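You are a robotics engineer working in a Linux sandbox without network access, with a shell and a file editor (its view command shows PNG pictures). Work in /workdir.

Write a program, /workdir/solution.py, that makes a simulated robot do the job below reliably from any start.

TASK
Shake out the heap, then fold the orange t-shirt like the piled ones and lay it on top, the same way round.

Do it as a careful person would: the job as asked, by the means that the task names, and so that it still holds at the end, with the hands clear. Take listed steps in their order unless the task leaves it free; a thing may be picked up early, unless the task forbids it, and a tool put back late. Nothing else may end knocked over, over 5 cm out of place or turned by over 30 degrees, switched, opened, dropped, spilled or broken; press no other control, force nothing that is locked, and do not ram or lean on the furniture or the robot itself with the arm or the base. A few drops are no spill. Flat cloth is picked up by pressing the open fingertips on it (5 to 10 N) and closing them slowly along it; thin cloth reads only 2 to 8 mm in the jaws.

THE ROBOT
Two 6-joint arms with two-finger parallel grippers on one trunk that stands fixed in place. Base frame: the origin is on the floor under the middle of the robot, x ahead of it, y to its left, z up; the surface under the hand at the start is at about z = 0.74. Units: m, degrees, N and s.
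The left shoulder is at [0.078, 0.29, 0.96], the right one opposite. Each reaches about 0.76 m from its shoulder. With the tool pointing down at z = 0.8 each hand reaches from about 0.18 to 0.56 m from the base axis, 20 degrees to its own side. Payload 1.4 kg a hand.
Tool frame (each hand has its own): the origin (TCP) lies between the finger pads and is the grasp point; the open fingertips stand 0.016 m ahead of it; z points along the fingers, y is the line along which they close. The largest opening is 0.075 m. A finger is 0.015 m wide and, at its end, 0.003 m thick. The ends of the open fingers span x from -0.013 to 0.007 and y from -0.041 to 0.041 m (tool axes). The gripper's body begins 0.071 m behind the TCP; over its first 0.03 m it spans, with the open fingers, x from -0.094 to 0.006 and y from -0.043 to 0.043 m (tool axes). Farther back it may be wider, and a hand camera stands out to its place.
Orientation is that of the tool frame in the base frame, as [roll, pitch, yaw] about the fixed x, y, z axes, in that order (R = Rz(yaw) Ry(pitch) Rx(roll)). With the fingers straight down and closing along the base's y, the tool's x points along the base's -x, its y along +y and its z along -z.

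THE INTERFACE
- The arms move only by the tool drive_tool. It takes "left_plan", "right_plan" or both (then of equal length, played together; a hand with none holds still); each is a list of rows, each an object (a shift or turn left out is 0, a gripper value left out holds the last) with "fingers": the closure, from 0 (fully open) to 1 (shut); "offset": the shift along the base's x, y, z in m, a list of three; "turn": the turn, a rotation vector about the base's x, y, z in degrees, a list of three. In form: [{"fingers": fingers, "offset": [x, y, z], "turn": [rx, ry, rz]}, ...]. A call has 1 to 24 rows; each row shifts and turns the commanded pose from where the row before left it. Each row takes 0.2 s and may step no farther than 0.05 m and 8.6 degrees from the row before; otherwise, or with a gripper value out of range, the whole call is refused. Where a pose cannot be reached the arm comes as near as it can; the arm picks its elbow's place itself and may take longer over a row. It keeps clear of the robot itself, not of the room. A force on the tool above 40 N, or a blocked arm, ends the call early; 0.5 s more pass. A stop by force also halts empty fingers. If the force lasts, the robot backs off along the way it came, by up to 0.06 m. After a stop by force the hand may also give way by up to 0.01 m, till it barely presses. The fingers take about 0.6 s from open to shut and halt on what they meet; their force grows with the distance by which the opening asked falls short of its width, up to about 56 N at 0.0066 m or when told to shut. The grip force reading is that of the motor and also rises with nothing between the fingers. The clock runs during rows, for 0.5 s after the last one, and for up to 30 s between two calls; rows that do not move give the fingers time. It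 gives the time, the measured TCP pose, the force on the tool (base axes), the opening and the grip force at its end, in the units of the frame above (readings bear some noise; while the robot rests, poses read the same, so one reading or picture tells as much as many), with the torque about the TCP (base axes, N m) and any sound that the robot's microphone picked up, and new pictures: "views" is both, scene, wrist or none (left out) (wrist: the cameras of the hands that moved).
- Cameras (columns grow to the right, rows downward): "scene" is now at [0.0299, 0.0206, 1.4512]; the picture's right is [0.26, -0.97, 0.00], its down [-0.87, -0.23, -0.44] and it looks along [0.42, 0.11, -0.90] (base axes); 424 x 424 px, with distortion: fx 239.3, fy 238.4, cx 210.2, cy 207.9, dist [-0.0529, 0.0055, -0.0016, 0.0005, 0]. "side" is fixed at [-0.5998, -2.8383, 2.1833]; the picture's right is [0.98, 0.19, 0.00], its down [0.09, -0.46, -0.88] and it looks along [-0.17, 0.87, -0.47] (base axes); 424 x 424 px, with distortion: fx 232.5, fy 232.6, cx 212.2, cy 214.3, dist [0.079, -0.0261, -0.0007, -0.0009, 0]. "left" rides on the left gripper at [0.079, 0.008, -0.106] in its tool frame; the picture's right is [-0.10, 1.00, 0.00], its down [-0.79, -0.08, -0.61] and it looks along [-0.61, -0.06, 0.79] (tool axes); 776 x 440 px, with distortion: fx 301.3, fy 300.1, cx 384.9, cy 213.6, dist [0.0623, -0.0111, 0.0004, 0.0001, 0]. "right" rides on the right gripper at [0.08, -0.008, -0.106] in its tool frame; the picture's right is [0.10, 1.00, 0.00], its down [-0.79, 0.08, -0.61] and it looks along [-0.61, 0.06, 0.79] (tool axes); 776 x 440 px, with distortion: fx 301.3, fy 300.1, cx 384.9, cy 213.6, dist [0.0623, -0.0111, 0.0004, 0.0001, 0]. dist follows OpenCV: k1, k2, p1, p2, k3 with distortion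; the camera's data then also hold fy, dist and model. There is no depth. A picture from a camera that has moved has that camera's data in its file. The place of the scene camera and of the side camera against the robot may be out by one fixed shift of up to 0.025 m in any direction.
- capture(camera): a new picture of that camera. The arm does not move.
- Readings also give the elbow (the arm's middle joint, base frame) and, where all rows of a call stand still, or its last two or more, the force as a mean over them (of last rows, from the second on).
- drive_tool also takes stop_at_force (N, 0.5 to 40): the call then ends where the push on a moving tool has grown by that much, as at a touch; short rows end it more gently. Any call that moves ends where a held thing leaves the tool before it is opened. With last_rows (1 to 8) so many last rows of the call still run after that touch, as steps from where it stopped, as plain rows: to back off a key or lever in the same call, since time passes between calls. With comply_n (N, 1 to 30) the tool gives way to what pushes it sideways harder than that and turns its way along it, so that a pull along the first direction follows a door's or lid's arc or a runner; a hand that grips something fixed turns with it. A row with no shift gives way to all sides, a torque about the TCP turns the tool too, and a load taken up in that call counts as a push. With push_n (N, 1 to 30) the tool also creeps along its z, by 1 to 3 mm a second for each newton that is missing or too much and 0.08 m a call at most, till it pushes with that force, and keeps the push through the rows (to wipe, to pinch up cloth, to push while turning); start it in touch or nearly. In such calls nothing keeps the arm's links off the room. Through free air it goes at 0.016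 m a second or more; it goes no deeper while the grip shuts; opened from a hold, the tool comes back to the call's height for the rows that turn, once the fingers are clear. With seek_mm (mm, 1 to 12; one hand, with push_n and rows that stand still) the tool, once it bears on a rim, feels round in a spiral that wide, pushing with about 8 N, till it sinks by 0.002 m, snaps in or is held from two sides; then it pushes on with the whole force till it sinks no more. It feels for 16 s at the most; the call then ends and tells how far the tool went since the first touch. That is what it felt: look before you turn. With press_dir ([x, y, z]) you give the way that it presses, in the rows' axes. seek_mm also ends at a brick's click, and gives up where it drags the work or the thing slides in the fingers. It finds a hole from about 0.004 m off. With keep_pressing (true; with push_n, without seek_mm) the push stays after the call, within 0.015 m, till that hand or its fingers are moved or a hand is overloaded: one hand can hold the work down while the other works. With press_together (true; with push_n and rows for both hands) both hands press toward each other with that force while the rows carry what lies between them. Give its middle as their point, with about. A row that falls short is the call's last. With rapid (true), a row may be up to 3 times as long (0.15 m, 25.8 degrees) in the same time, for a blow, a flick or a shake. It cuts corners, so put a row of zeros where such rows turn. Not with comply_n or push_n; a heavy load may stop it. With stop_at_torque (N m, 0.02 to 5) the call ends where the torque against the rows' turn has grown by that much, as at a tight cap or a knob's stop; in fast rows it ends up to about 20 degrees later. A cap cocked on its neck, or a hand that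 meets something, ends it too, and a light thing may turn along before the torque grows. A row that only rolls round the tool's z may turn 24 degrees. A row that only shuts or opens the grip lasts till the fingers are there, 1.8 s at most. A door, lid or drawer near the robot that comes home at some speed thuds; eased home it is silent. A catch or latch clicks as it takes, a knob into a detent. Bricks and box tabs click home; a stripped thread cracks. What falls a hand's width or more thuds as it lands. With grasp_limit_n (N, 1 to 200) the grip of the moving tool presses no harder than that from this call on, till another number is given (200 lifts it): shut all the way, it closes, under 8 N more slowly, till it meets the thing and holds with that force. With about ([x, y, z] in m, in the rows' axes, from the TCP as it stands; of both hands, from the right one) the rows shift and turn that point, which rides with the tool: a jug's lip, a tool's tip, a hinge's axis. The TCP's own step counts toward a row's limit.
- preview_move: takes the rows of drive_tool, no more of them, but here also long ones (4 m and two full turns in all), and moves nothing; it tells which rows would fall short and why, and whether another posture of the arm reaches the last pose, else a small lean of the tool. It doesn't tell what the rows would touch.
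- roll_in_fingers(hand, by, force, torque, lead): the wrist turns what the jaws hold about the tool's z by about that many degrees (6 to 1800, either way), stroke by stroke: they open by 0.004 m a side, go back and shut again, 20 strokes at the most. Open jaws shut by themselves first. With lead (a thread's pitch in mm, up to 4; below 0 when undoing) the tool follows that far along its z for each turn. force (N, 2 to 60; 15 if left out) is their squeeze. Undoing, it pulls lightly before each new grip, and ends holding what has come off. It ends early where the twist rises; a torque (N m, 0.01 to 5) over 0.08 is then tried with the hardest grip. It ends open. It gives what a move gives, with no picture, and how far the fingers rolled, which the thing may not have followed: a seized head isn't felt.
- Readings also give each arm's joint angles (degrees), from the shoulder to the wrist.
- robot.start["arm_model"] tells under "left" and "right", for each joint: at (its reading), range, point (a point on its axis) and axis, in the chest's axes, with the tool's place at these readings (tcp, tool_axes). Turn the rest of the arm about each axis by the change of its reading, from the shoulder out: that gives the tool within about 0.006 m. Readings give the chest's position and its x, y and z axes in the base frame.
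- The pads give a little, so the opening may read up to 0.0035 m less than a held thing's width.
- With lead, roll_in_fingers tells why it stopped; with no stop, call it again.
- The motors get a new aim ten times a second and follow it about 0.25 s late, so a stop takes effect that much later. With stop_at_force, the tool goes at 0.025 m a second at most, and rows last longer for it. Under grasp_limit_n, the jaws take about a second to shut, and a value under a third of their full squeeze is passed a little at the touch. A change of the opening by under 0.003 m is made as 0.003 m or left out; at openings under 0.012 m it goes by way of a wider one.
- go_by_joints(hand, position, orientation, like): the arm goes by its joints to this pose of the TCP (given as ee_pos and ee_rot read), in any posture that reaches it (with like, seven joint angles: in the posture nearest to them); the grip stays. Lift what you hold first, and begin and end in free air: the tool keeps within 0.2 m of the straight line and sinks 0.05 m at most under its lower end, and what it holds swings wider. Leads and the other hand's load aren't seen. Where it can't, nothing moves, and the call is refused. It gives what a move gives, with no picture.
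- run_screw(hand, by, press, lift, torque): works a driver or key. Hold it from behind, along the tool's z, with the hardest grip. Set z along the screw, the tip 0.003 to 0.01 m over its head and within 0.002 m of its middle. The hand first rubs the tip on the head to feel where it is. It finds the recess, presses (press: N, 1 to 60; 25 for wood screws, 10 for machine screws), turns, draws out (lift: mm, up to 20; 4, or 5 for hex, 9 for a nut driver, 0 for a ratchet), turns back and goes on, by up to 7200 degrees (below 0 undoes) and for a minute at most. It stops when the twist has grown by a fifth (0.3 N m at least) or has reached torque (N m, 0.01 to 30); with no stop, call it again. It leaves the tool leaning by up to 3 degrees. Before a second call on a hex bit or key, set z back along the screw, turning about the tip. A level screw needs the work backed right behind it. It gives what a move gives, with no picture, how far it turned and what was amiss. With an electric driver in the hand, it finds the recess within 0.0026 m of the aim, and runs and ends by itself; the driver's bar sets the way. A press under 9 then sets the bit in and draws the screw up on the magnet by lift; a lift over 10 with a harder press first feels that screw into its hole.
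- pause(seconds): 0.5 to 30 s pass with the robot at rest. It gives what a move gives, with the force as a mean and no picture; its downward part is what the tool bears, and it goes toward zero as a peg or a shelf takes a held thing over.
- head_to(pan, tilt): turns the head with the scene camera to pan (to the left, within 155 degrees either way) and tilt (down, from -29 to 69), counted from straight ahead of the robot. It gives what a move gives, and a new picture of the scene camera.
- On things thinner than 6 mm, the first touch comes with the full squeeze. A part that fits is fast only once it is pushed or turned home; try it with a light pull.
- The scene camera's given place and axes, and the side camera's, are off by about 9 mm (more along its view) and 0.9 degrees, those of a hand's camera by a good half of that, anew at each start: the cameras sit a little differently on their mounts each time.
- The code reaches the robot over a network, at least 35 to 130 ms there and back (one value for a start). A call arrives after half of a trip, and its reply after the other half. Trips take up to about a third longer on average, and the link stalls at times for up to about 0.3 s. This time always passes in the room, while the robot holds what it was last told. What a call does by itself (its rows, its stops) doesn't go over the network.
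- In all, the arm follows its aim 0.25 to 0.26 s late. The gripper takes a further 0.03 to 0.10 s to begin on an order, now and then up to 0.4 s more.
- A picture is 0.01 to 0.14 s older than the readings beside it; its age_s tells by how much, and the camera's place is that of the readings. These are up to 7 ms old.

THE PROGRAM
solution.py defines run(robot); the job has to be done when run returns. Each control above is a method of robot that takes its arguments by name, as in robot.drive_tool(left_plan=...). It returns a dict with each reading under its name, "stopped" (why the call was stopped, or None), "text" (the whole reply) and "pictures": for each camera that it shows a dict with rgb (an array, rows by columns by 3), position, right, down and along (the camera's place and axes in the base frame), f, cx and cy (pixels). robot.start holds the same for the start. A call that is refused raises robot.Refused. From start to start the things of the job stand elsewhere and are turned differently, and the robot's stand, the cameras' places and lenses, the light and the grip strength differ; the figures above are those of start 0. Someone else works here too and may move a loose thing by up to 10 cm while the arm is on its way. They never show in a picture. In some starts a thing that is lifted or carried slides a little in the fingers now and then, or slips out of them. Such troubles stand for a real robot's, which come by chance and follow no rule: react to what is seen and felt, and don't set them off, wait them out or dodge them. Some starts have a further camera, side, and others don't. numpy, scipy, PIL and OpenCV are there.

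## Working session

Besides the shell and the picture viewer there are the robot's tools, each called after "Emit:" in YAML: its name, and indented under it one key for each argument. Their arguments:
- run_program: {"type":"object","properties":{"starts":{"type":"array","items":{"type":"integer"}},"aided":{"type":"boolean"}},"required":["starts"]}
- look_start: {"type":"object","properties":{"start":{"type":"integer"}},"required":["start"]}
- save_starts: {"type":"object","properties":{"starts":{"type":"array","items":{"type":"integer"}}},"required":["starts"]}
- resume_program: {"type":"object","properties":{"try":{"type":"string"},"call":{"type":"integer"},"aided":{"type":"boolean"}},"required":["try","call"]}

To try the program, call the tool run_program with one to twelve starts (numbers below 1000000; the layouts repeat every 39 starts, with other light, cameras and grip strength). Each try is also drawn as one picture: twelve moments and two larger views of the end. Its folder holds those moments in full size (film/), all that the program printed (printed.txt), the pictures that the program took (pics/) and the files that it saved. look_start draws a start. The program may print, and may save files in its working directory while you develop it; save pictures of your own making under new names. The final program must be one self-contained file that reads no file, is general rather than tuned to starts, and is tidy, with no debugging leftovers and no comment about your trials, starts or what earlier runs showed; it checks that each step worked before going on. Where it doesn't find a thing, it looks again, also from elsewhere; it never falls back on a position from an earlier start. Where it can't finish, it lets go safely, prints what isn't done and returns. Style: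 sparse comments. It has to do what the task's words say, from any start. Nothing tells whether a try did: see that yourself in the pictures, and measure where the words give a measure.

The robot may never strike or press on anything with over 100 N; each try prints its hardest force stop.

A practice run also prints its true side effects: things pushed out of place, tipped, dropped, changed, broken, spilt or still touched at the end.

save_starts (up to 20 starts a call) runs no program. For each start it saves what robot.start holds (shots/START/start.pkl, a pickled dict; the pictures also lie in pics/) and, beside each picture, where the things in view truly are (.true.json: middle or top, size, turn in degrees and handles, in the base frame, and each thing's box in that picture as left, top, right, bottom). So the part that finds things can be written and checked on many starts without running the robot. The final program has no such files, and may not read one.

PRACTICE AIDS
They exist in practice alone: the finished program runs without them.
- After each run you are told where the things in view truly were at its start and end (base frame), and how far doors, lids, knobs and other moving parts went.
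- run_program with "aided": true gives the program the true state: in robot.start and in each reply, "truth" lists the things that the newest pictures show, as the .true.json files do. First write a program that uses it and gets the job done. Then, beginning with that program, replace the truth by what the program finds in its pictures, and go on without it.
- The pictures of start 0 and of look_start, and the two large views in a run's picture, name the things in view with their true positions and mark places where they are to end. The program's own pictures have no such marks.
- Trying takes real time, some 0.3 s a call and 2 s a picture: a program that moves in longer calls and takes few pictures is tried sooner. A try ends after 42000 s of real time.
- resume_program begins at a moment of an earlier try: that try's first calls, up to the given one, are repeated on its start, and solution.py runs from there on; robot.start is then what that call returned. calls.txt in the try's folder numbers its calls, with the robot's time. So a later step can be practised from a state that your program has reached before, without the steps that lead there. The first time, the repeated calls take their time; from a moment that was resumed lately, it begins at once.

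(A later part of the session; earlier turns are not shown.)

```bash
cd /workdir/dev; cat p3_see.py
```

```text
# ---------------------------------------------------------------- sight

def outline(corners, z, step=.005):
    """Points along a closed line of (along, across) corners, and the normals on its left."""
    points, normals = [], []
    for a, b in zip(corners, np.roll(corners, -1, 0)):
        length = np.linalg.norm(b - a)
        count = max(1, int(length / step))
        points += [[*(a + (b - a) * (i + .5) / count), z] for i in range(count)]
        normals += [vec(a[1] - b[1], b[0] - a[0], 0) / length] * count
    return np.array(points), np.array(normals)


def joined(*outlines):
    return tuple(np.vstack(parts) for parts in zip(*outlines))


# The shirt's frame has its origin in the star on the chest.
HEM, NECK, COLLAR, HALF_WIDTH = -.219, .125, .141, .135
HALF = [(HEM, .135), (-.015, .135), (-.03, .169), (.045, .216), (.103, .113), (.13, .056), (.141, .047),
        (.129, .025)]
SHIRT = np.array(HALF + [(NECK, 0)] + [(a, -b) for a, b in HALF[::-1]])
STAR = np.array([unit(36 * i)[:2] * (.016 if i % 2 else .04) for i in range(10)])
FOLDED = np.array([(-.083, .062), (-.072, .068), (-.022, .077), (.048, .079), (.066, .075), (.079, .054),
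                   (.089, .048), (.083, .03), (.079, 0), (.081, -.02), (.088, -.037), (.078, -.043),
                   (.075, -.062), (.066, -.073), (.05, -.079), (-.064, -.075), (-.077, -.066),
                   (-.083, -.04), (-.087, 0)])
FLAT_EDGES = joined(outline(SHIRT, TABLE + .004), outline(STAR, TABLE + .007))
PILE_EDGES = outline(FOLDED, PILE_TOP - .01)
# A colour is its strong channel, its weak one and the least log ratio of the two.
ORANGE, TEAL = (0, 2, .48), (1, 0, .37)
CELL = .002
GRID = np.stack(np.meshgrid(np.arange(.05, .81, CELL), np.arange(-.64, .6, CELL), [0.], indexing='ij'),
                -1)[:, :, 0]


class View:
    """A picture with its camera."""

    def __init__(self, picture):
        self.position = np.array(picture['position'], float)
        self.axes = np.array([picture[key] for key in ('right', 'down', 'along')], float).T
        self.focal = vec(picture['f'], picture.get('fy', picture['f']))
        self.centre = vec(picture['cx'], picture['cy'])
        self.lens = picture.get('dist', np.zeros(5))
        self.rgb = cv2.GaussianBlur(picture['rgb'].astype(np.float32), (0, 0), .6) + 3

    def moved(self, change, pivot):
        view, rotation = copy.copy(self), turn(change[3:])
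        view.position = pivot + rotation @ (self.position - pivot) + change[:3]
        view.axes = rotation @ self.axes
        return view

    def project(self, points):
        seen = (points - self.position) @ self.axes
        x, y = np.moveaxis(seen[..., :2] / np.maximum(seen[..., 2:], 1e-3), -1, 0)
        k1, k2, p1, p2 = self.lens[:4]
        r = np.minimum(x * x + y * y, 3)
        gain = 1 + k1 * r + k2 * r * r
        return self.centre + self.focal * np.stack([x * gain + 2 * p1 * x * y + p2 * (r + 2 * x * x),
                                                    y * gain + 2 * p2 * x * y + p1 * (r + 2 * y * y)], -1)

    def sample(self, points):
        pixels = self.project(points).astype(np.float32)
        return cv2.remap(self.rgb, pixels, None, cv2.INTER_LINEAR, borderValue=(np.nan,) * 3)

    def tint(self, colour, points):
        """By how much the colour passes its test at the points, allowing for glare, and its chroma."""
        rgb = self.sample(points)
        strong, weak = rgb[..., colour[0]], rgb[..., colour[1]]
        return np.log(strong / weak) + np.clip(strong / 130 - 1.83, 0, 1) - colour[2], strong - weak

    def cover(self, colour, z):
        """Over GRID at height z: 1 where the colour shows, -1 where another does, 0 where unseen."""
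        return np.nan_to_num(np.sign(self.tint(colour, GRID + UP * z)[0]))

    def hide(self, balls):
        """Blanks what these balls of an arm may cover."""
        hidden = np.zeros(self.rgb.shape[:2], np.uint8)
        sizes = (RADII + .015) * self.focal[0] / ((balls - self.position) @ self.axes[:, 2])
        for centre, size in zip(self.project(balls), sizes):
            cv2.circle(hidden, centre.round().astype(int).tolist(), int(np.clip(size, 1, 200)), 1, -1)
        self.rgb[hidden > 0] = np.nan

    def ends(self, colour, points, normals, reach):
        """Where the colour ends along each normal: which were found, and how far out."""
        offsets = np.linspace(-reach, reach, 41)
        level, chroma = self.tint(colour, points[:, None] + normals[:, None] * offsets[:, None])
        width = int(np.clip(.05 / reach, 2, 8))
        crossing = (level[:, :-2 * width] > 0) & (level[:, 2 * width:] < 0)
        drop = np.where(crossing, np.nan_to_num(chroma[:, :-2 * width] - chroma[:, 2 * width:]), 0)
        middle = offsets[width:-width]
        best = middle[(drop * (1 - .5 * np.abs(middle) / reach)).argmax(1)]
        weight = np.maximum(drop, 0) ** 2 * (np.abs(middle - best[:, None]) < .004)
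        return drop.max(1) > 12, (weight @ middle) / (weight.sum(1) + 1e-9)

    def edges(self, colour, points, normals, reach):
        """The same ends in the picture: which were found, their pixels, the pixel normals."""
        found, offsets = self.ends(colour, points, normals, reach)
        spots = points + normals * offsets[:, None]
        pixels = self.project(spots)
        tangent = self.project(spots + np.cross(UP, normals) * 1e-3) - pixels
        return found, pixels[found], (tangent[:, ::-1] * vec(1, -1) / np.sqrt(dot(tangent, tangent)))[found]


class HandCamera:
    """A hand's camera, set right on its mount by the open fingertips that it shows."""

    def __init__(self, picture, tip, attitude, opening):
        view, ends, seen = View(picture), self.ends(tip, attitude, opening), []
        for column, row in view.project(ends).round().astype(int):
            patch = view.rgb[row - 45:row + 45, column - 35:column + 35]
            behind, finger = np.median(patch[:8].reshape(-1, 3), 0), patch[-8:].reshape(-1, 3)
            finger = finger[np.argsort(finger.sum(1))[:100]].mean(0)
            dark = biggest((patch - (behind + finger) / 2) @ (behind - finger) < 0)
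            top = dark.any(1).argmax()
            seen.append([column - 35 + np.nonzero(dark[top:top + 3])[1].mean(), row - 45 + top] if top
                        else [np.nan] * 2)
        self.shift = np.zeros(3)
        if np.isfinite(seen).all():
            fit = least_squares(lambda x: np.r_[(view.project(ends - attitude @ x * .005) - seen).ravel(), x],
                                np.zeros(3))
            if fit.cost < 15:
                self.shift = fit.x * .005

    @staticmethod
    def ends(tip, attitude, opening):
        return tip + np.outer([-1, 1], attitude[:, 1] * (opening / 2 + .0025)) + attitude[:, 0] * .004

    def view(self, picture, tip, attitude, opening):
        """The picture's view, with the gripper blanked."""
        view = View(picture)
        view.position += attitude @ self.shift
        rows, columns = np.indices(view.rgb.shape[:2])
        for (column, row), outward in zip(view.project(self.ends(tip, attitude, opening)), (-1, 1)):
            down, out = rows - row + 8, (columns - column) * outward
            view.rgb[(down > 120) | (down > 0) & (out > -12 - .15 * down) & (out < 10 + 1.3 * down)] = np.nan
        return view


def biggest(mask):
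    count, labels, stats, _ = cv2.connectedComponentsWithStats(mask.astype(np.uint8), connectivity=4)
    return labels == 1 + stats[1:, 4].argmax() if count > 1 else mask


def drawn(corners, frame):
    cells = (frame.world(np.c_[corners, np.zeros(len(corners))]) - GRID[0, 0])[:, 1::-1] / CELL
    mask = np.zeros(GRID.shape[:2], np.uint8)
    return cv2.fillPoly(mask, [np.round(cells * 16).astype(np.int32)], 1, shift=4) > 0


def overlap(a, b):
    return (a & b).sum() / max((a | b).sum(), 1)


def adjust(views, things, reaches=(.02, .012, .008, .006), freedom=(.03, .03, 10)):
    """Fits cameras and things to the edges seen.

    views: (view, pivot, spread of its six errors); things: (colour, edges, frame).
    """
    def state(x):
        cameras, places = x[:6 * len(views)].reshape(-1, 6), x[6 * len(views):].reshape(-1, 3)
        return ([view.moved(c * spread, pivot) for (view, pivot, spread), c in zip(views, cameras)],
                [frame.moved(*(p * freedom)) for (_, _, frame), p in zip(things, places)])

    def misfit(x):
        cameras, frames = state(x)
        return np.concatenate([x] + [
            dot(cameras[i].project(frames[j].world(things[j][1][0][found])) - pixels, normals)[:, 0]
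            * 200 / cameras[i].rgb.shape[1] for i, j, (found, pixels, normals) in matches])

    x = np.zeros(6 * len(views) + 3 * len(things))
    for reach in reaches:
        cameras, frames = state(x)
        matches = [(i, j, camera.edges(colour, frames[j].world(points), normals @ frames[j].axes, reach))
                   for i, camera in enumerate(cameras) for j, (colour, (points, normals), _) in enumerate(things)]
        x = least_squares(misfit, x, loss='soft_l1', xtol=1e-3, max_nfev=12).x
    return state(x)


def locate(view, colour, edges, frame, reaches=(.02, .012, .008, .006)):
    return adjust([(view, view.position, np.zeros(6))], [(colour, edges, frame)], reaches)[1][0]


def silhouette(points, normals, eye, radius):
    """Where the eye sees a rounded edge end, without the far stretches that it only grazes."""
    rays = points - eye
    slant = dot(rays, normals) / -rays[:, 2:]
    keep = slant[:, 0] < 1
    return (points + normals * radius * (np.hypot(slant, 1) - 1))[keep], normals[keep]


def best_turn(mask, corners, middle):
    angle = max(range(-180, 180, 4), key=lambda a: overlap(mask, drawn(corners, Frame(*middle[:2], a))))
    return Frame(*middle[:2], angle)


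def collar_shading(view, frame):
    """How uneven the pile's top looks where the frame puts the collar."""
    along, across = np.meshgrid(np.arange(.015, .066, .003), np.arange(-.036, .037, .003))
    shade = np.log(view.sample(frame.world(np.dstack([along, across, 0 * along + PILE_TOP]))).sum(-1))
    return np.nan_to_num(np.abs(cv2.Laplacian(cv2.GaussianBlur(shade, (0, 0), 1), -1))[2:-2, 2:-2]).mean()


def find_pile(view):
    top = biggest(view.cover(TEAL, PILE_TOP - .01) > 0)
    if not .018 < top.sum() * CELL ** 2 < .032:
        return None
    rough = best_turn(top, FOLDED, GRID[top].mean(0))
    rough = max((rough.moved(angle=angle) for angle in (0, 90, 180, -90)), key=lambda f: collar_shading(view, f))
    pile = locate(view, TEAL, PILE_EDGES, rough)
    return Frame(pile.x, pile.y, (pile.angle + 180) % 360 - 180)


class Shirt:
    """What a view shows of the shirt, whose edges are that much higher than those of open cloth on the table."""

    def __init__(self, view, rise=0., region=True):
        self.view, self.rise = view, rise
        cloth = biggest((view.cover(ORANGE, TABLE + .007 + rise) > 0) & region)
        self.mask = binary_fill_holes(cloth)
        self.area = self.mask.sum() * CELL ** 2
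        star = biggest(self.mask & ~cloth)
        self.star = GRID[star].mean(0) if .0009 < star.sum() * CELL ** 2 < .003 else None

    def spread(self):
        """Its frame if it lies open with the front up."""
        if self.star is None:
            return None
        frame = locate(self.view, ORANGE, FLAT_EDGES, best_turn(self.mask, SHIRT, self.star))
        return frame if overlap(self.mask, drawn(SHIRT, frame)) > .75 else None

    def face_down(self):
        """Its frame, with the first axis toward the hem, when the collar is toward the robot."""
        frames = [self.cover_by(SHIRT, angle) for angle in range(140, 231, 3)]
        return self.refit(max(frames, key=lambda frame: overlap(self.mask, drawn(SHIRT, frame))).moved(angle=-180))

    def half_folded(self, angle):
        """The same frame, turned nearly by angle, when the right side is folded in."""
        return self.refit(self.cover_by(np.c_[-SHIRT[:, 0], np.maximum(SHIRT[:, 1], -.08)], angle), -1)

    def cover_by(self, corners, angle):
        """The frame at that angle in which these corners cover it best."""
        frame = Frame(.4, 0, angle)
        frame = Frame(*(frame(0, 0) + GRID[self.mask].mean(0) - GRID[drawn(corners, frame)].mean(0))[:2], angle)
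        return Frame(*(frame(0, 0) + offset_between(drawn(corners, frame) * 1., self.mask * 1.))[:2], angle)

    def refit(self, back, folded=0):
        """The frame of the face-down shirt, fitted to its body's edges except on the folded side."""
        points, normals = outline(SHIRT, TABLE + .004)
        keep = (points[:, 0] > -.19) & (np.abs(points[:, 1]) < .136) & (-points[:, 1] * folded < .06)
        return locate(self.view, ORANGE, (points[keep], normals[keep]), back.moved(angle=180)).moved(angle=-180)

    def rim(self):
        """The points and normals of its outline."""
        contour = max(cv2.findContours(self.mask.astype(np.uint8), cv2.RETR_EXTERNAL, cv2.CHAIN_APPROX_NONE)[0], key=len)
        corners = cv2.approxPolyDP(contour, 1, True)[::-1, 0]
        points, normals = outline(GRID[corners[:, 1], corners[:, 0], :2], TABLE + .004 + self.rise)
        return points + normals * CELL / 2, normals

    def align(self, view, tip):
        """The view of a hand with a fingertip on the table at tip, moved to agree with this one, and how well."""
        drop = UP * (TABLE + .002 - tip[2])
        view, tip = view.moved(np.r_[drop, 0, 0, 0], tip), tip + drop
        near = view.cover(ORANGE, TABLE + .004 + self.rise) * (np.linalg.norm(GRID[..., :2] - tip[:2], axis=-1) < .08)
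        shift = -offset_between(self.mask * 2. - 1, near)
        rim = self.rim()
        if self.rise:
            rim = silhouette(*rim, view.position + shift, .6 * self.rise)
        view = adjust([(view.moved(np.r_[shift, 0, 0, 0], tip), tip + shift, vec(.01, .01, .001, 4, 4, 4))],
                      [(ORANGE, rim, Frame(0, 0, 0))], (.03, .025, .02, .012, .008), 0)[0][0]
        seen = np.isfinite(view.sample(rim[0] + rim[1] * vec(-.006, .006)[:, None, None])).all((0, 2))
        return view, view.edges(ORANGE, *rim, .006)[0][seen].mean() if seen.any() else 0

    def follow(self, view, back, side, expected):
        """Where the frame back has gone in a later view, going by the outline of the side left lying."""
        points, normals = self.rim()
        points, normals = back.local(points), normals @ back.axes.T
        keep = side * points[:, 1] < np.where(points[:, 0] < -.1, .03, -.02)
        return locate(view, ORANGE, (points[keep], normals[keep]), expected, (.03, .02, .012, .008))

    def cuff(self, back, side):
        """The outermost point of a sleeve."""
        cells = back.local(GRID[self.mask])[:, :2]
        cells = cells[cells[:, 0] < .03]
        return cells[side * cells[:, 1] >= np.percentile(side * cells[:, 1], 99.7)].mean(0)

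    def shoulder(self, back, side, widest, inset):
        """A place that far inside the upper seam of a sleeve, as far out as the sleeve allows."""
        across = side * min(widest, abs(self.cuff(back, side)[1]) - .017)
        return vec(self.reach(back, across, -1) + .004 + inset * .87, across - side * inset * .5)

    def edge(self, frame, along, side):
        """How far the cloth goes to that side at this place on the first axis."""
        return self.reach(frame.moved(angle=90), -along, side)

    def reach(self, frame, across, sign):
        """How far the cloth goes toward the collar (sign 1) or the hem (sign -1) on that line."""
        cells = frame.local(GRID[self.mask])
        along = cells[np.abs(cells[:, 1] - across) < .008, 0] * sign
        return sign * np.percentile(along, 99.5) if len(along) else 0.

    def box(self, angle):
        """The middle of the folded shirt, turned nearly by angle, with its half length and half width."""
        cells = GRID[self.mask]
        frame = Frame(*cells.mean(0)[:2], angle)
        for _ in range(3):
            local = frame.local(cells)
            stations = np.linspace(*np.percentile(local[:, 0], [12, 85]), 9)
            sides = np.array([np.percentile(local[np.abs(local[:, 0] - a) < .006, 1], [0, 100]) for a in stations])
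            slope, across = np.polyfit(stations, sides.mean(1), 1)
            ends = np.percentile(local[np.abs(local[:, 1]) < .06, 0], [.3, 99.7])
            frame = frame.moved(ends.mean(), across, np.degrees(slope))
        return frame, np.ptp(ends) / 2, np.diff(sides).mean() / 2


def offset_between(first, second, reach=35):
    """How far the second cover of GRID puts a thing from where the first one does."""
    score = cv2.matchTemplate(first.astype(np.float32), second[reach:-reach, reach:-reach].astype(np.float32),
                              cv2.TM_CCORR)
    shifts = reach - np.stack(np.indices(score.shape), -1).reshape(-1, 2)
    return np.r_[shifts[(score.ravel() - .3 * dot(shifts, shifts)[:, 0]).argmax()] * CELL, 0]
```

```bash
cd /workdir/dev; cat dbg.py v.py mk.sh x.py; echo ------; cat dry.py; echo -----; cat ga.py; echo ----; cat sz.py; ls; ls /workdir; ls /workdir/tries | tail -30
```

```text
# ================================================================ development only
import os, time, traceback, pickle
START = int(os.getcwd().split('start')[-1].split('_')[0]) if 'start' in os.getcwd() else 0
LOG = open('log.txt', 'w')
def log(*a): print(*a, file=LOG, flush=True)
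def truth_frames(T):
    o = [t for t in T if 'orange' in t['name']]; p = [t for t in T if 'teal' in t['name']]
    return (o[0] if o else None), (Frame(*p[0]['centre'][:2], p[0]['yaw'] + 90) if p else None)
def fs(f): return 'None' if f is None else '(%.3f %.3f %.1f)' % (f.x, f.y, f.angle)
class Spy:
    def __init__(s, robot): s.robot = robot; s.start = robot.start; s.Refused = robot.Refused; s.t0 = time.time(); s.job = None; s.n = 0; s.T = robot.start.get('truth')
    def __getattr__(s, name):
        def call(**k):
            fr = [f.name for f in traceback.extract_stack()[:-1] if f.name not in ('<module>', 'run', 'run0', 'play', 'go', '<listcomp>', 'see', 'attempt')]
            fr = fr[fr.index('do') + 1:] if 'do' in fr else fr[-3:]
            tag = '>'.join(fr)
            if name == 'drive_tool' and 'views' not in k:
                for key, v in SPY_VIEWS.items():
                    if tag.startswith(key[0]) and key[1] in tag: k['views'] = v
            r = getattr(s.robot, name)(**k); s.n += 1
            line = '%03d %-28s t=%.0f/%.0f' % (s.n, tag, r.get('time', 0), time.time() - s.t0)
            if name == 'drive_tool':
                for h in HANDS:
                    if h + '_plan' in k:
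                        R = Rotation.from_euler('xyz', r[h + '_ee_rot'], degrees=True).as_matrix(); p = np.array(r[h + '_ee_pos']) + TIP * R[:, 2]
                        line += ' | %s %s e%s F%s g%.4f' % (h[0], p.round(3), ((p - s.job.arms.aim[h][0]) * 1e3).round().astype(int), np.round(r.get(h + '_mean force', r[h + '_force'])).astype(int), r[h + '_finger_gap'])
            log(line)
            if r.get('stopped') or 'short by' in r.get('text', ''):
                t = [l for l in r['text'].split('\n') if 'short by' in l or 'stopped in' in l]; log('   !!', t); print('!!', s.n, tag, str(t)[2:32])
            if r.get('truth') and r.get('pictures'):
                s.T = r['truth']; o, p = truth_frames(s.T)
                if o: log('      T', 'c',  o['centre'], 'top', o['top_z'], 'open', o['lies_open'], 'neck', o['neck'], 'own', o['own_corners'], 'pile', fs(p), 'corners', o['corners'])
            return r
        return call
SPY_VIEWS = {('stack', 'roll'): 'both', ('fold_hem', 'carry'): 'both'}
see0 = Job.see
def see(self, scene):
    ok = see0(self, scene); pickle.dump(scene, open('see%03d.pkl' % self.robot.n, 'wb'), protocol=4) if 0 else np.savez_compressed('see%03d.npz' % self.robot.n, rgb=(scene.rgb - 3).round().clip(0, 255).astype(np.uint8), position=scene.position, axes=scene.axes, focal=scene.focal, centre=scene.centre, lens=scene.lens); sh = self.shirt; sp = sh.spread(); hv = None
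    msg = 'see: pile %s area %.4f' % (fs(self.pile), sh.area)
    if sp: msg += ' spread %s ov %.3f hem %s' % (fs(sp), overlap(sh.mask, drawn(SHIRT, sp)), [round(float(sh.reach(sp, a, -1)), 3) for a in (.1, 0, -.1)])
    if sh.area < .07: bx = sh.box(8); msg += ' box %s %.3f x %.3f' % (fs(bx[0]), 2 * bx[1], 2 * bx[2])
    if hv: msg += ' halved %s fold %.3f slope %.2f hemtips %s' % (fs(hv[0]), hv[1], hv[2], [round(float(sh.reach(hv[0], a, 1)), 3) for a in (.125, -.125)])
    if self.robot.T:
        o, p = truth_frames(self.robot.T); f = sp or (hv and hv[0])
        if p and self.pile: msg += ' | pile err %s %.1f' % ((p.local(self.pile(0, 0))[:2] * 1e3).round(), self.pile.angle - p.angle)
        if o and f: msg += ' neck %s open %.2f top %.3f hem %s' % ((f.local(np.array(o['neck']))[:2] * 1e3).round(), o['lies_open'], o['top_z'], (f.local(np.array(o['own_corners'][:2]))[:, :2] * 1e3).round().tolist())
    log('   ', msg)
    return ok
Job.see = see
init0 = Job.__init__
def init(self, robot): init0(self, robot); robot.job = self
Job.__init__ = init
run0 = run
def closeup(spy):
    job = spy.job; p = job.pile
    if spy.T: p = truth_frames(spy.T)[1] or p
    job.arms.travel(arrange({'right': (p(-.03, 0, .92), facing(p.angle, -5))}), views='wrist', openings=[.075])
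    job.arms.travel(arrange({'right': (p(-.03, -.1, .89), facing(80, 20))}), views='wrist')
    job.arms.park(views='scene')
    pickle.dump((job.camera_shift, job.camera_turn), open('cam.pkl', 'wb'))
    o, p = truth_frames(spy.T or [])
    if o and p: print('END c', (p.local(np.array(o['centre']))[:2] * 1e3).round(), 'top', o['top_z'], 'neck', (p.local(np.array(o['neck']))[:2] * 1e3).round())
def run(robot):
    spy = Spy(robot)
    if 'VARIANTS' in globals(): P.update(VARIANTS[START // 39 % len(VARIANTS)])
    try: run0(spy)
    except Failed as e: print('FAILED', e); return
    closeup(spy)
stand0 = Job.standing
def standing(self, hand):
    t0 = time.process_time(); out = stand0(self, hand); tip, att = self.arms.pose(hand)
    log('       stand', hand, 'off', ((out[0] - tip) * 1e3).round(), 'rot(tool)', (att.T @ turn_between(att, out[1])).round(1), 'slope %.1f' % np.degrees(out[1][2, 1]), 'agree %.2f' % out[2], 'at', out[0][:2].round(3), 'cpu %.1f' % (time.process_time() - t0))
    return out
Job.standing = standing
align0 = Shirt.align
NA = [0]
def align(self, view, tip):
    out = align0(self, view, tip); im = np.ascontiguousarray(np.nan_to_num(view.rgb, nan=60).clip(0, 255).astype(np.uint8)[:, :, ::-1])
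    for x, y in out[0].project(self.rim()[0]).clip(-9, 999): cv2.circle(im, (int(x), int(y)), 1, (255, 0, 0), -1)
    NA[0] += 1; cv2.imwrite('al%02d.jpg' % NA[0], im[:350]); return out
Shirt.align = align
down0 = Job.set_down
def set_down(self, wish, *a):
    log('       wish', {h: wish[h][0][:2].round(3).tolist() for h in wish}); return down0(self, wish, *a)
Job.set_down = set_down
cal0 = Job.calibrate
def calibrate(self):
    cal0(self); pickle.dump((self.camera_shift, self.camera_turn, {h: c.shift for h, c in self.cameras.items()}, self.gaze), open('state.pkl', 'wb'))
Job.calibrate = calibrate
def restore(self, run):
    self.camera_shift, self.camera_turn, shifts, self.gaze = pickle.load(open('/workdir/runs/%s_start%d/state.pkl' % (run, START), 'rb'))
    self.cameras = {h: HandCamera.__new__(HandCamera) for h in HANDS}
    for h in HANDS: self.cameras[h].shift = shifts[h]
over0 = Job.overhang
def overhang(self, back, side, goal):
    e = over0(self, back, side, goal); v = self.bare_view(); f = self.shirt.follow(v, back, side, goal)
    log('       overhang', side, {h: round(float(x) * 1e3, 1) for h, x in e.items()}, 'body', (goal.local(f(0, 0))[:2] * 1e3).round(), round(f.angle - goal.angle, 1))
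    A, B = np.meshgrid(np.arange(.27, -.19, -.002), np.arange(.24, -.24, -.002), indexing='ij')
    im = np.ascontiguousarray(np.nan_to_num(v.sample(f.world(np.dstack([A, B, A * 0 + .75])))).clip(0, 255).astype(np.uint8)[:, :, ::-1])
    for y in (0, -.08, .08): cv2.line(im, (int((.24 - y) / .002), 0), (int((.24 - y) / .002), 230), (255, 255, 0), 1)
    cv2.imwrite('ov%03d.jpg' % self.robot.n, im); return e
Job.overhang = overhang
land0 = Job.landing
def landing(self):
    f = land0(self); log('       landing', (self.pile.local(f(0, 0))[:2] * 1e3).round(), round(f.angle - self.pile.angle, 1)); return f
Job.landing = landing
miss0 = Missed.__init__
def minit(self, *a): miss0(self, *a); log('   MISSED', *a); print('missed:', *a)
Missed.__init__ = minit
VARIANTS = [dict(), dict(pitch0=-20, straddle=4, wide=.052)]
#!/bin/bash
cd /workdir; cat dev/p1_base.py dev/p2_arm.py dev/p3_see.py dev/p4_job.py > solution.py
[ "$1" = final ] || cat dev/dbg.py $@ >> solution.py
python3 -m py_compile solution.py && wc -l solution.py
import sys,glob,re,pickle,os
sys.path.insert(0,'/workdir/dev'); from sv import *
import vis
exec(open('/workdir/dev/p4_job.py').read())
for n in (0,3,5,8,11,43,45,46,49,51):
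    d='runs/047_start%d'%n; j=Job.__new__(Job)
    sh,tw=pickle.load(open(d+'/cam.pkl','rb')); v=View(vis.load(sorted(glob.glob(d+'/pics/*_scene.png'))[-2])); v.position=v.position+sh; v.axes=v.axes@tw
    j.pile=Frame(*map(float,re.findall(r'see: pile \(([^)]*)\)',open(d+'/log.txt').read())[-1].split())); j.view=lambda r:v; j.arms=j; j.reading=0
    f=j.landing(); fs=sorted(glob.glob(d+'/see*.npz'))
    a=Shirt(load(fs[-3])); b=a.half_folded(Shirt(load(fs[-4])).face_down().angle); o=Shirt(load(fs[-4])).face_down()
    print(n,(j.pile.local(f(0,0))[:2]*1e3).round(),round(f.angle-j.pile.angle,1),'| %.3f %.3f %.1f -> %.3f %.3f %.1f'%(o.x,o.y,o.angle,b.x,b.y,b.angle),[np.round(Shirt(load(fs[i]),r).box(8)[1:],3)*2 for i,r in ((-2,.005),(-1,.013))])
------
import sys,os,pickle,json,numpy as np,traceback
from scipy.spatial.transform import Rotation as Rot
exec(''.join(open(f'/workdir/dev/{n}.py').read() for n in('p1_base','p2_arm','p3_see','p4_job')))
def tf(T):
    o=[t for t in T if 'orange' in t['name']][0]; c=np.array(o['own_corners']); hem=c[:2].mean(0); d=o['neck']-hem; a=np.degrees(np.arctan2(d[1],d[0]))
    p=[t for t in T if 'teal' in t['name']][0]
    return Frame(*hem[:2],a).moved(.219),Frame(*p['centre'][:2],p['yaw']+90)
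Job.standing=lambda s,h:(vec(*s.wish[h][0][:2],s.arms.pose(h)[0][2]),s.wish[h][1],1)
d0=Job.set_down
def sd(s,w,*a): r=d0x(s,w,*a); s.bias=dict.fromkeys(HANDS,np.zeros(3)); return r
def d0x(s,w,*a): s.wish={h:(p[0]*vec(1,1,0)+UP*(.743+abs(p[1][2,1])*a[0]/2),p[1]) for h,p in w.items()}; return d0(s,w,*a)
Job.set_down=sd
class Fake:
    class Refused(Exception): pass
    def __init__(s,n):
        s.start=pickle.load(open(f'/workdir/shots/{n%39}/start.pkl','rb'))
        s.truth=json.load(open(f'/workdir/shots/{n%39}/pics/000_scene.true.json'))['things']
        s.r=dict(s.start,stopped=None,text=''); s.stats={}; s.pile=None
        s.p={h:np.array(s.r[h+'_ee_pos']) for h in HANDS}
        s.R={h:Rot.from_euler('xyz',s.r[h+'_ee_rot'],degrees=True) for h in s.p}
    def drive_tool(s,left_plan=None,right_plan=None,rapid=False,**k):
        s.r=dict(s.r); st=traceback.extract_stack(); fr=[f for f in st if f.filename=='<string>']
        tag='%s:%d>%s'%(fr[0].name,fr[0].lineno,fr[1].name if len(fr)>2 else '')
        for i in range(len(left_plan or right_plan)):
            A={}
            for h,pl in(('left',left_plan),('right',right_plan)):
                if pl:
                    row=pl[i]; m=3 if rapid else 1
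                    if np.linalg.norm(row['offset'])>.05*m or np.linalg.norm(row['turn'])>8.6*m: print('REFUSED',tag,row)
                    s.p[h]=s.p[h]+row['offset']; s.R[h]=Rot.from_rotvec(row['turn'],degrees=True)*s.R[h]
                    if 'fingers' in row: s.r[h+'_finger_gap']=round(max(.007,.075*(1-row['fingers'])),4)
                R=s.R[h].as_matrix(); tip=s.p[h]+TIP*R[:,2]; A[h]=a=Posture(h,tip,R)
                tr=a.clearance
                s.note(tag,'slack'+h[0],a.slack,-2); s.note(tag,'trunk'+h[0],tr*1e3,4)
                if 'travel' in [f.name for f in fr]: s.note(tag,'z'+h[0],(tip[2]-(.82 if np.linalg.norm(s.pile.local(tip)[:2])<.16 else .75))*1e3,8)
                p=s.p[h].copy(); p[2]=max(p[2],.743-.016*R[2,2])
                s.r[h+'_ee_pos']=p.tolist(); s.r[h+'_ee_rot']=s.R[h].as_euler('xyz',degrees=True).tolist(); s.r[h+'_force']=[0,0,7]
            if os.environ.get('V') and min(a.slack for a in A.values())<-2: print(tag,{h:(s.p[h].round(3),a.joints.round()) for h,a in A.items() if a.slack<-2})
            s.note(tag,'gap',gaps(A['left'].balls[None],A['right'].balls[None])[0,0]*1e3,25)
        s.r['time']+=.5+.2*len(left_plan or right_plan)
        return s.r
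    def note(s,tag,k,v,lim):
        if v<lim: d=s.stats.setdefault(tag,{}); d[k]=min(d.get(k,1e9),round(float(v)))
if __name__=='__main__':
  for n in (map(int,sys.argv[1:]) if sys.argv[1:] else range(20)):
    exec(open("/workdir/dev/v.py").readline()); P.update(VARIANTS[n//39%len(VARIANTS)]); r=Fake(n); j=Job(r); S,j.pile=tf(r.truth); r.pile=j.pile; a=j.arms
    a.park()
    a.travel(arrange({'left': (S(-.02, 0, .79), facing(S.angle, -10)),'right': (j.pile(0, 0, .83), facing(j.pile.angle, -10))})); a.go(arrange(shifted(a.aim,UP*.07)))
    def shape(c,f): sh=Shirt.__new__(Shirt); sh.mask=drawn(c,f); sh.rise=0; sh.spread=sh.face_down=lambda:f; sh.half_folded=lambda a:f; j.shirt=sh
    shape(SHIRT,S)
    def look(): a.park(); shape(SHIRT,Frame(.51,(S.y+j.berth().y)/2,S.angle/3))
    j.look=look; j.overhang=lambda *a:dict(left=0,right=0); Q=[j.pile,j.pile,j.pile.moved(0,.012)]; j.landing=Q.pop
    j.shake_out(); a.park(); S=j.berth(); shape(SHIRT*(-1,.9),S); j.smooth(); a.park(); rim=j.rim(); shape(SHIRT*(-1,1),S)
    j.fold_right(); a.park(); G=S.moved(0,-max(S.y-max(rim+.15,np.clip(rim+.19,.055,.07)),0)); shape(SHIRT*(-1,1),G)
    j.fold_left(); a.park(); S=G.moved(0,max(rim+.19-G(-.08,0)[1],0)); shape(np.c_[-SHIRT[:,0]*.94-.008,SHIRT[:,1].clip(-.075,.075)],S)
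    j.fold_hem(); a.park(); shape(np.c_[(-SHIRT[:,0]).clip(-1,.03),SHIRT[:,1].clip(-.08,.08)],S); j.stack(); a.park()
    print(n,'t %.0f'%(r.r['time']),r.stats)
-----
# ga.py dirs : one row a run: after flip, folds, packet, end (pile frame)
import sys,glob,re,pickle,os
sys.path.insert(0,'/workdir/dev'); from sv import *
import vis
rows=[]
for d in sys.argv[1:]:
    L=[l for l in open(d+'/log.txt') if re.match(r'\d\d\d ',l)]
    fs=sorted(glob.glob(d+'/see*.npz')); ns=[int(f[-7:-4]) for f in fs]+[999]
    def pts(l): return [np.array(m.split(),float) for m in re.findall(r'\| [lr] \[([^\]]*)\]',l)]
    ims=[]
    def after(key,k=-1):
        c=[int(l[:3]) for i,l in enumerate(L) if key in l and (i+1==len(L) or key not in L[i+1])]
        if not c or k>=len(c): return None
        i=[i for i,n in enumerate(ns[:-1]) if n>c[k]]
        return i[0] if i else None
    for i,yr in ((after('smooth') or after('shake_out'),(-.12,.36)),(after('fold_right'),(-.08,.32)),(after('fold_left'),(-.06,.22)),(after('fold_hem'),(-.07,.23))):
        s=.002; xr=(.25,.71)
        if i is None: ims.append(ims[0][:,:int(round((yr[1]-yr[0])/s))]*0 if ims else np.zeros((230,240,3),np.uint8)); continue
        im=rect(load(fs[i]),Frame(0,0,0),.746,xr,yr,s)[:230,:int(round((yr[1]-yr[0])/s))].copy()
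        nxt=[l for l in L if ns[i]<int(l[:3])<ns[i+1]]; prv=[l for l in L if (ns[i-1] if i else 0)<int(l[:3])<ns[i]]
        g=[l for l in nxt if re.search(r'>(pinch|scoop|gather) ',l)]; r=[l for l in prv if '>carry' in l]
        for ls,c in ((g,(0,255,255)),(r,(255,0,255))):
            for p in (pts(ls[-1]) if ls else []): cv2.drawMarker(im,(int((yr[1]-p[1])/s),int((xr[1]-p[0])/s)),c,0,7,1)
        ims.append(im)
    im=np.zeros((230,230,3),np.uint8); cu=im.copy()
    if os.path.exists(d+'/cam.pkl'):
        sh,tw=pickle.load(open(d+'/cam.pkl','rb')); v=View(vis.load(sorted(glob.glob(d+'/pics/*_scene.png'))[-1])); v.position=v.position+sh; v.axes=v.axes@tw
        fr=Frame(*map(float,re.findall(r'pile \(([^)]*)\)',''.join(l for l in open(d+'/log.txt') if ' T c' in l))[-1].split()))
        s=.28/230; im=rect(v,fr,.82,(-.14,.14),(-.14,.14),s)[:230,:230].copy()
        for e,c in ((0,(0,255,255)),(.025,(255,0,255))):
            cv2.rectangle(im,(int((.14-.0815-e)/s),int((.14-.089-e)/s)),(int((.14+.0815+e)/s),int((.14+.089+e)/s)),c,1)
        cu=cv2.resize(cv2.imread(sorted(glob.glob(d+'/pics/*_right.png'))[-2])[0:290,243:533][::-1,::-1,::-1],(230,230),interpolation=cv2.INTER_AREA)
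    r=np.ascontiguousarray(np.hstack(ims+[im,cu])); cv2.putText(r,d.split('start')[-1],(2,12),0,.45,(255,255,0),1); rows.append(r)
cv2.imwrite('/workdir/m.png',np.vstack(rows)[:,:,::-1])
----
# sz.py dirs : strip, packet and end sizes
import sys,re,numpy as np,ast
sys.path.insert(0,'/workdir/dev'); from sv import *
for d in sys.argv[1:]:
    L=open(d+'/log.txt').read().split('\n'); last=None; out={}; g=[]; land=[]
    for l in L:
        m=re.search(r'box \((\S+) (\S+) (\S+)\) (\S+) x (\S+)',l)
        if m: last=m.groups()
        if 'fold_hem>straddle' in l and 'strip' not in out: out['strip']=last
        if 'stack>straddle' in l and 'pack' not in out: out['pack']=last
        if '>gather' in l or '>scoop' in l and float(re.findall(r'g(0\.\d+)',l)[0])<.02: g.append('/'.join('%.0f'%(1e3*float(x)) for x in re.findall(r'g(0\.\d+)',l)))
        if 'landing' in l: land.append(l.split('landing')[1].replace(' ','').replace('.,',','))
    T=[l for l in L if ' T c' in l][-1]
    s='%-6s'%d.split('start')[-1]
    for k in ('strip','pack'):
        if out.get(k): s+=' %s %s x %s a%s'%(k,out[k][3][1:],out[k][4][1:],out[k][2])
    m=re.search(r'pile \((\S+) (\S+) (\S+)\) corners (.*)',T)
    if m and 'pack' in out:
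        p=Frame(*map(float,m.groups()[:3])); c=p.local(np.array(ast.literal_eval(m.group(4))))[:,:2]*1e3
        nk=p.local(np.array(ast.literal_eval(re.search(r'neck (\[.*?\])',T).group(1))))[:2]*1e3
        own=p.local(np.array(ast.literal_eval(re.search(r'own (\[\[.*?\]\])',T).group(1))))[:2,:2]*1e3
        s+=' | along %d..%d across %d..%d neck %d,%d hem %s top %s'%(c[:,0].min(),c[:,0].max(),c[:,1].min(),c[:,1].max(),*nk,own.round().astype(int).tolist(),re.search(r'top (\S+)',T).group(1))
    print(s,'g',' '.join(g))
an.py
cl.py
col.py
cr.py
dbg.py
dry.py
dry2.py
e1.py
e10.py
e11.py
e12.py
e13.py
e2.py
e3.py
e4.py
e5.py
e6.py
e7.py
e8.py
e9.py
ev.py
fitc.py
fitc2.py
fitk.py
fo.py
ga.py
gp.py
gq.py
gv.py
hc.py
kin.py
l1.py
ld.py
lib0.py
lib1.py
lib2.py
ly.py
mk.sh
mont.py
mp.py
p1_base.py
p2_035.py
p2_040.py
p2_042.py
p2_047.py
p2_048.py
p2_049.py
p2_arm.py
p2_old.py
p3_035.py
p3_040.py
p3_047.py
p3_048.py
p3_049.py
p3_old.py
p3_see.py
p4_023.py
p4_035.py
p4_038.py
p4_040.py
p4_042.py
p4_043.py
p4_044.py
p4_047.py
p4_048.py
p4_049.py
p4_hang.py
p4_job.py
p4_old.py
pk.sh
probe.py
ps.py
reach.py
reach2.py
reach3.py
sc.py
seq.py
sm.py
st.py
sv.py
sz.py
t1.py
t2.py
t3.py
tops.py
tpl.py
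v.py
vis.py
wfit.py
wp.py
wv.py
x.py
x_037.py
x_wide.py
__pycache__
dev
m.png
m1.png
pics
runs
shots
solution.py
start0
top.pngls: cannot access '/workdir/tries': No such file or directory
```

```bash
cd /workdir; cat dev/sv.py; python3 dev/sz.py runs/049_start*; python3 dev/ga.py runs/049_start{2,4,13,39,47,50}
```

```text
# sv.py mode idx cols dirs : calibrated top views; mode t (table) or p (pile)
import sys,glob,re
exec(''.join(open(f'/workdir/dev/{n}.py').read() for n in('p1_base','p2_arm','p3_see')))
def load(f):
    d=np.load(f); v=View.__new__(View)
    for k in d: setattr(v,k,d[k])
    v.rgb=v.rgb.astype(np.float32)+3; return v
def rect(v,fr,z,a,b,s):
    A,B=np.meshgrid(np.arange(a[1],a[0],-s),np.arange(b[1],b[0],-s),indexing='ij')
    px=v.project(fr.world(np.stack([A,B,A*0+z],-1))).astype(np.float32)
    return np.ascontiguousarray(cv2.remap(v.rgb,px,None,cv2.INTER_CUBIC).clip(0,255).astype(np.uint8))
def sheet(ims,cols):
    while len(ims)%cols: ims.append(ims[0]*0)
    cv2.imwrite('/workdir/m.png',np.vstack([np.hstack(ims[i:i+cols]) for i in range(0,len(ims),cols)])[:,:,::-1])
if __name__=='__main__':
    mode=sys.argv[1]; idx=eval(sys.argv[2]+','); ims=[]
    for d in sys.argv[4:]:
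        fs=sorted(glob.glob(d+'/see*.npz'))
        for i in idx:
            f=fs[min(i,len(fs)-1)]; v=load(f)
            im=rect(v,Frame(0,0,0),.746,(.2,.7),(-.16,.38),.0015)
            cv2.putText(im,d.split('start')[-1]+':'+f[-7:-4],(2,12),0,.45,(255,255,0),1); ims.append(im)
    sheet(ims,int(sys.argv[3]))
13     strip .342 x .140 a5.9 pack .175 x .155 a0.7 | along -42..115 across -66..94 neck 112,10 hem [[94, 85], [104, -68]] top 0.837 g 6/4 8/8
2      strip .341 x .138 a7.0 pack .193 x .149 a2.4 | along -91..110 across -71..76 neck 94,-25 hem [[40, 49], [24, -89]] top 0.842 g 5/3 7/6
39     strip .334 x .140 a6.9 pack .186 x .155 a5.1 | along -67..94 across -75..69 neck 73,1 hem [[46, 43], [11, -79]] top 0.861 g 4/5 7/7
4      strip .338 x .135 a7.7 pack .187 x .147 a2.1 | along -80..99 across -80..78 neck 96,-6 hem [[51, 24], [49, -64]] top 0.84 g 4/5 8/7
40     strip .339 x .135 a6.5 pack .189 x .147 a5.8 | along -89..86 across -73..68 neck 91,3 hem [[19, 13], [39, -57]] top 0.846 g 6/4 8/7
47     strip .348 x .133 a4.3 pack .185 x .146 a4.5 g 4/5 7/8
49     strip .339 x .145 a11.4 pack .185 x .159 a10.7 | along -77..92 across -89..75 neck 96,-2 hem [[54, 35], [47, -34]] top 0.843 g 6/6 9/7
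50     strip .340 x .147 a7.8 pack .179 x .162 a5.3 | along -70..85 across -70..68 neck 45,17 hem [[33, 40], [26, -84]] top 0.854 g 5/3 8/7
51     strip .341 x .128 a4.8 pack .199 x .146 a7.3 | along -153..49 across 239..405 neck -142,287 hem [[-105, 361], [-85, 263]] top 0.789 g 4/5 52/52 52/52 52/52 52/52
6      strip .340 x .142 a6.7 pack .177 x .156 a5.2 | along -68..98 across -88..75 neck 98,-2 hem [[56, 59], [57, -79]] top 0.842 g 4/4 8/8
7      strip .337 x .144 a9.6 pack .186 x .157 a8.1 | along -100..85 across -72..75 neck 77,19 hem [[16, 14], [35, -52]] top 0.847 g 4/5 8/7
9      strip .344 x .137 a1.2 pack .186 x .152 a1.4 | along -69..97 across -69..75 neck 97,7 hem [[45, 40], [46, -62]] top 0.85 g 6/6 7/6
```

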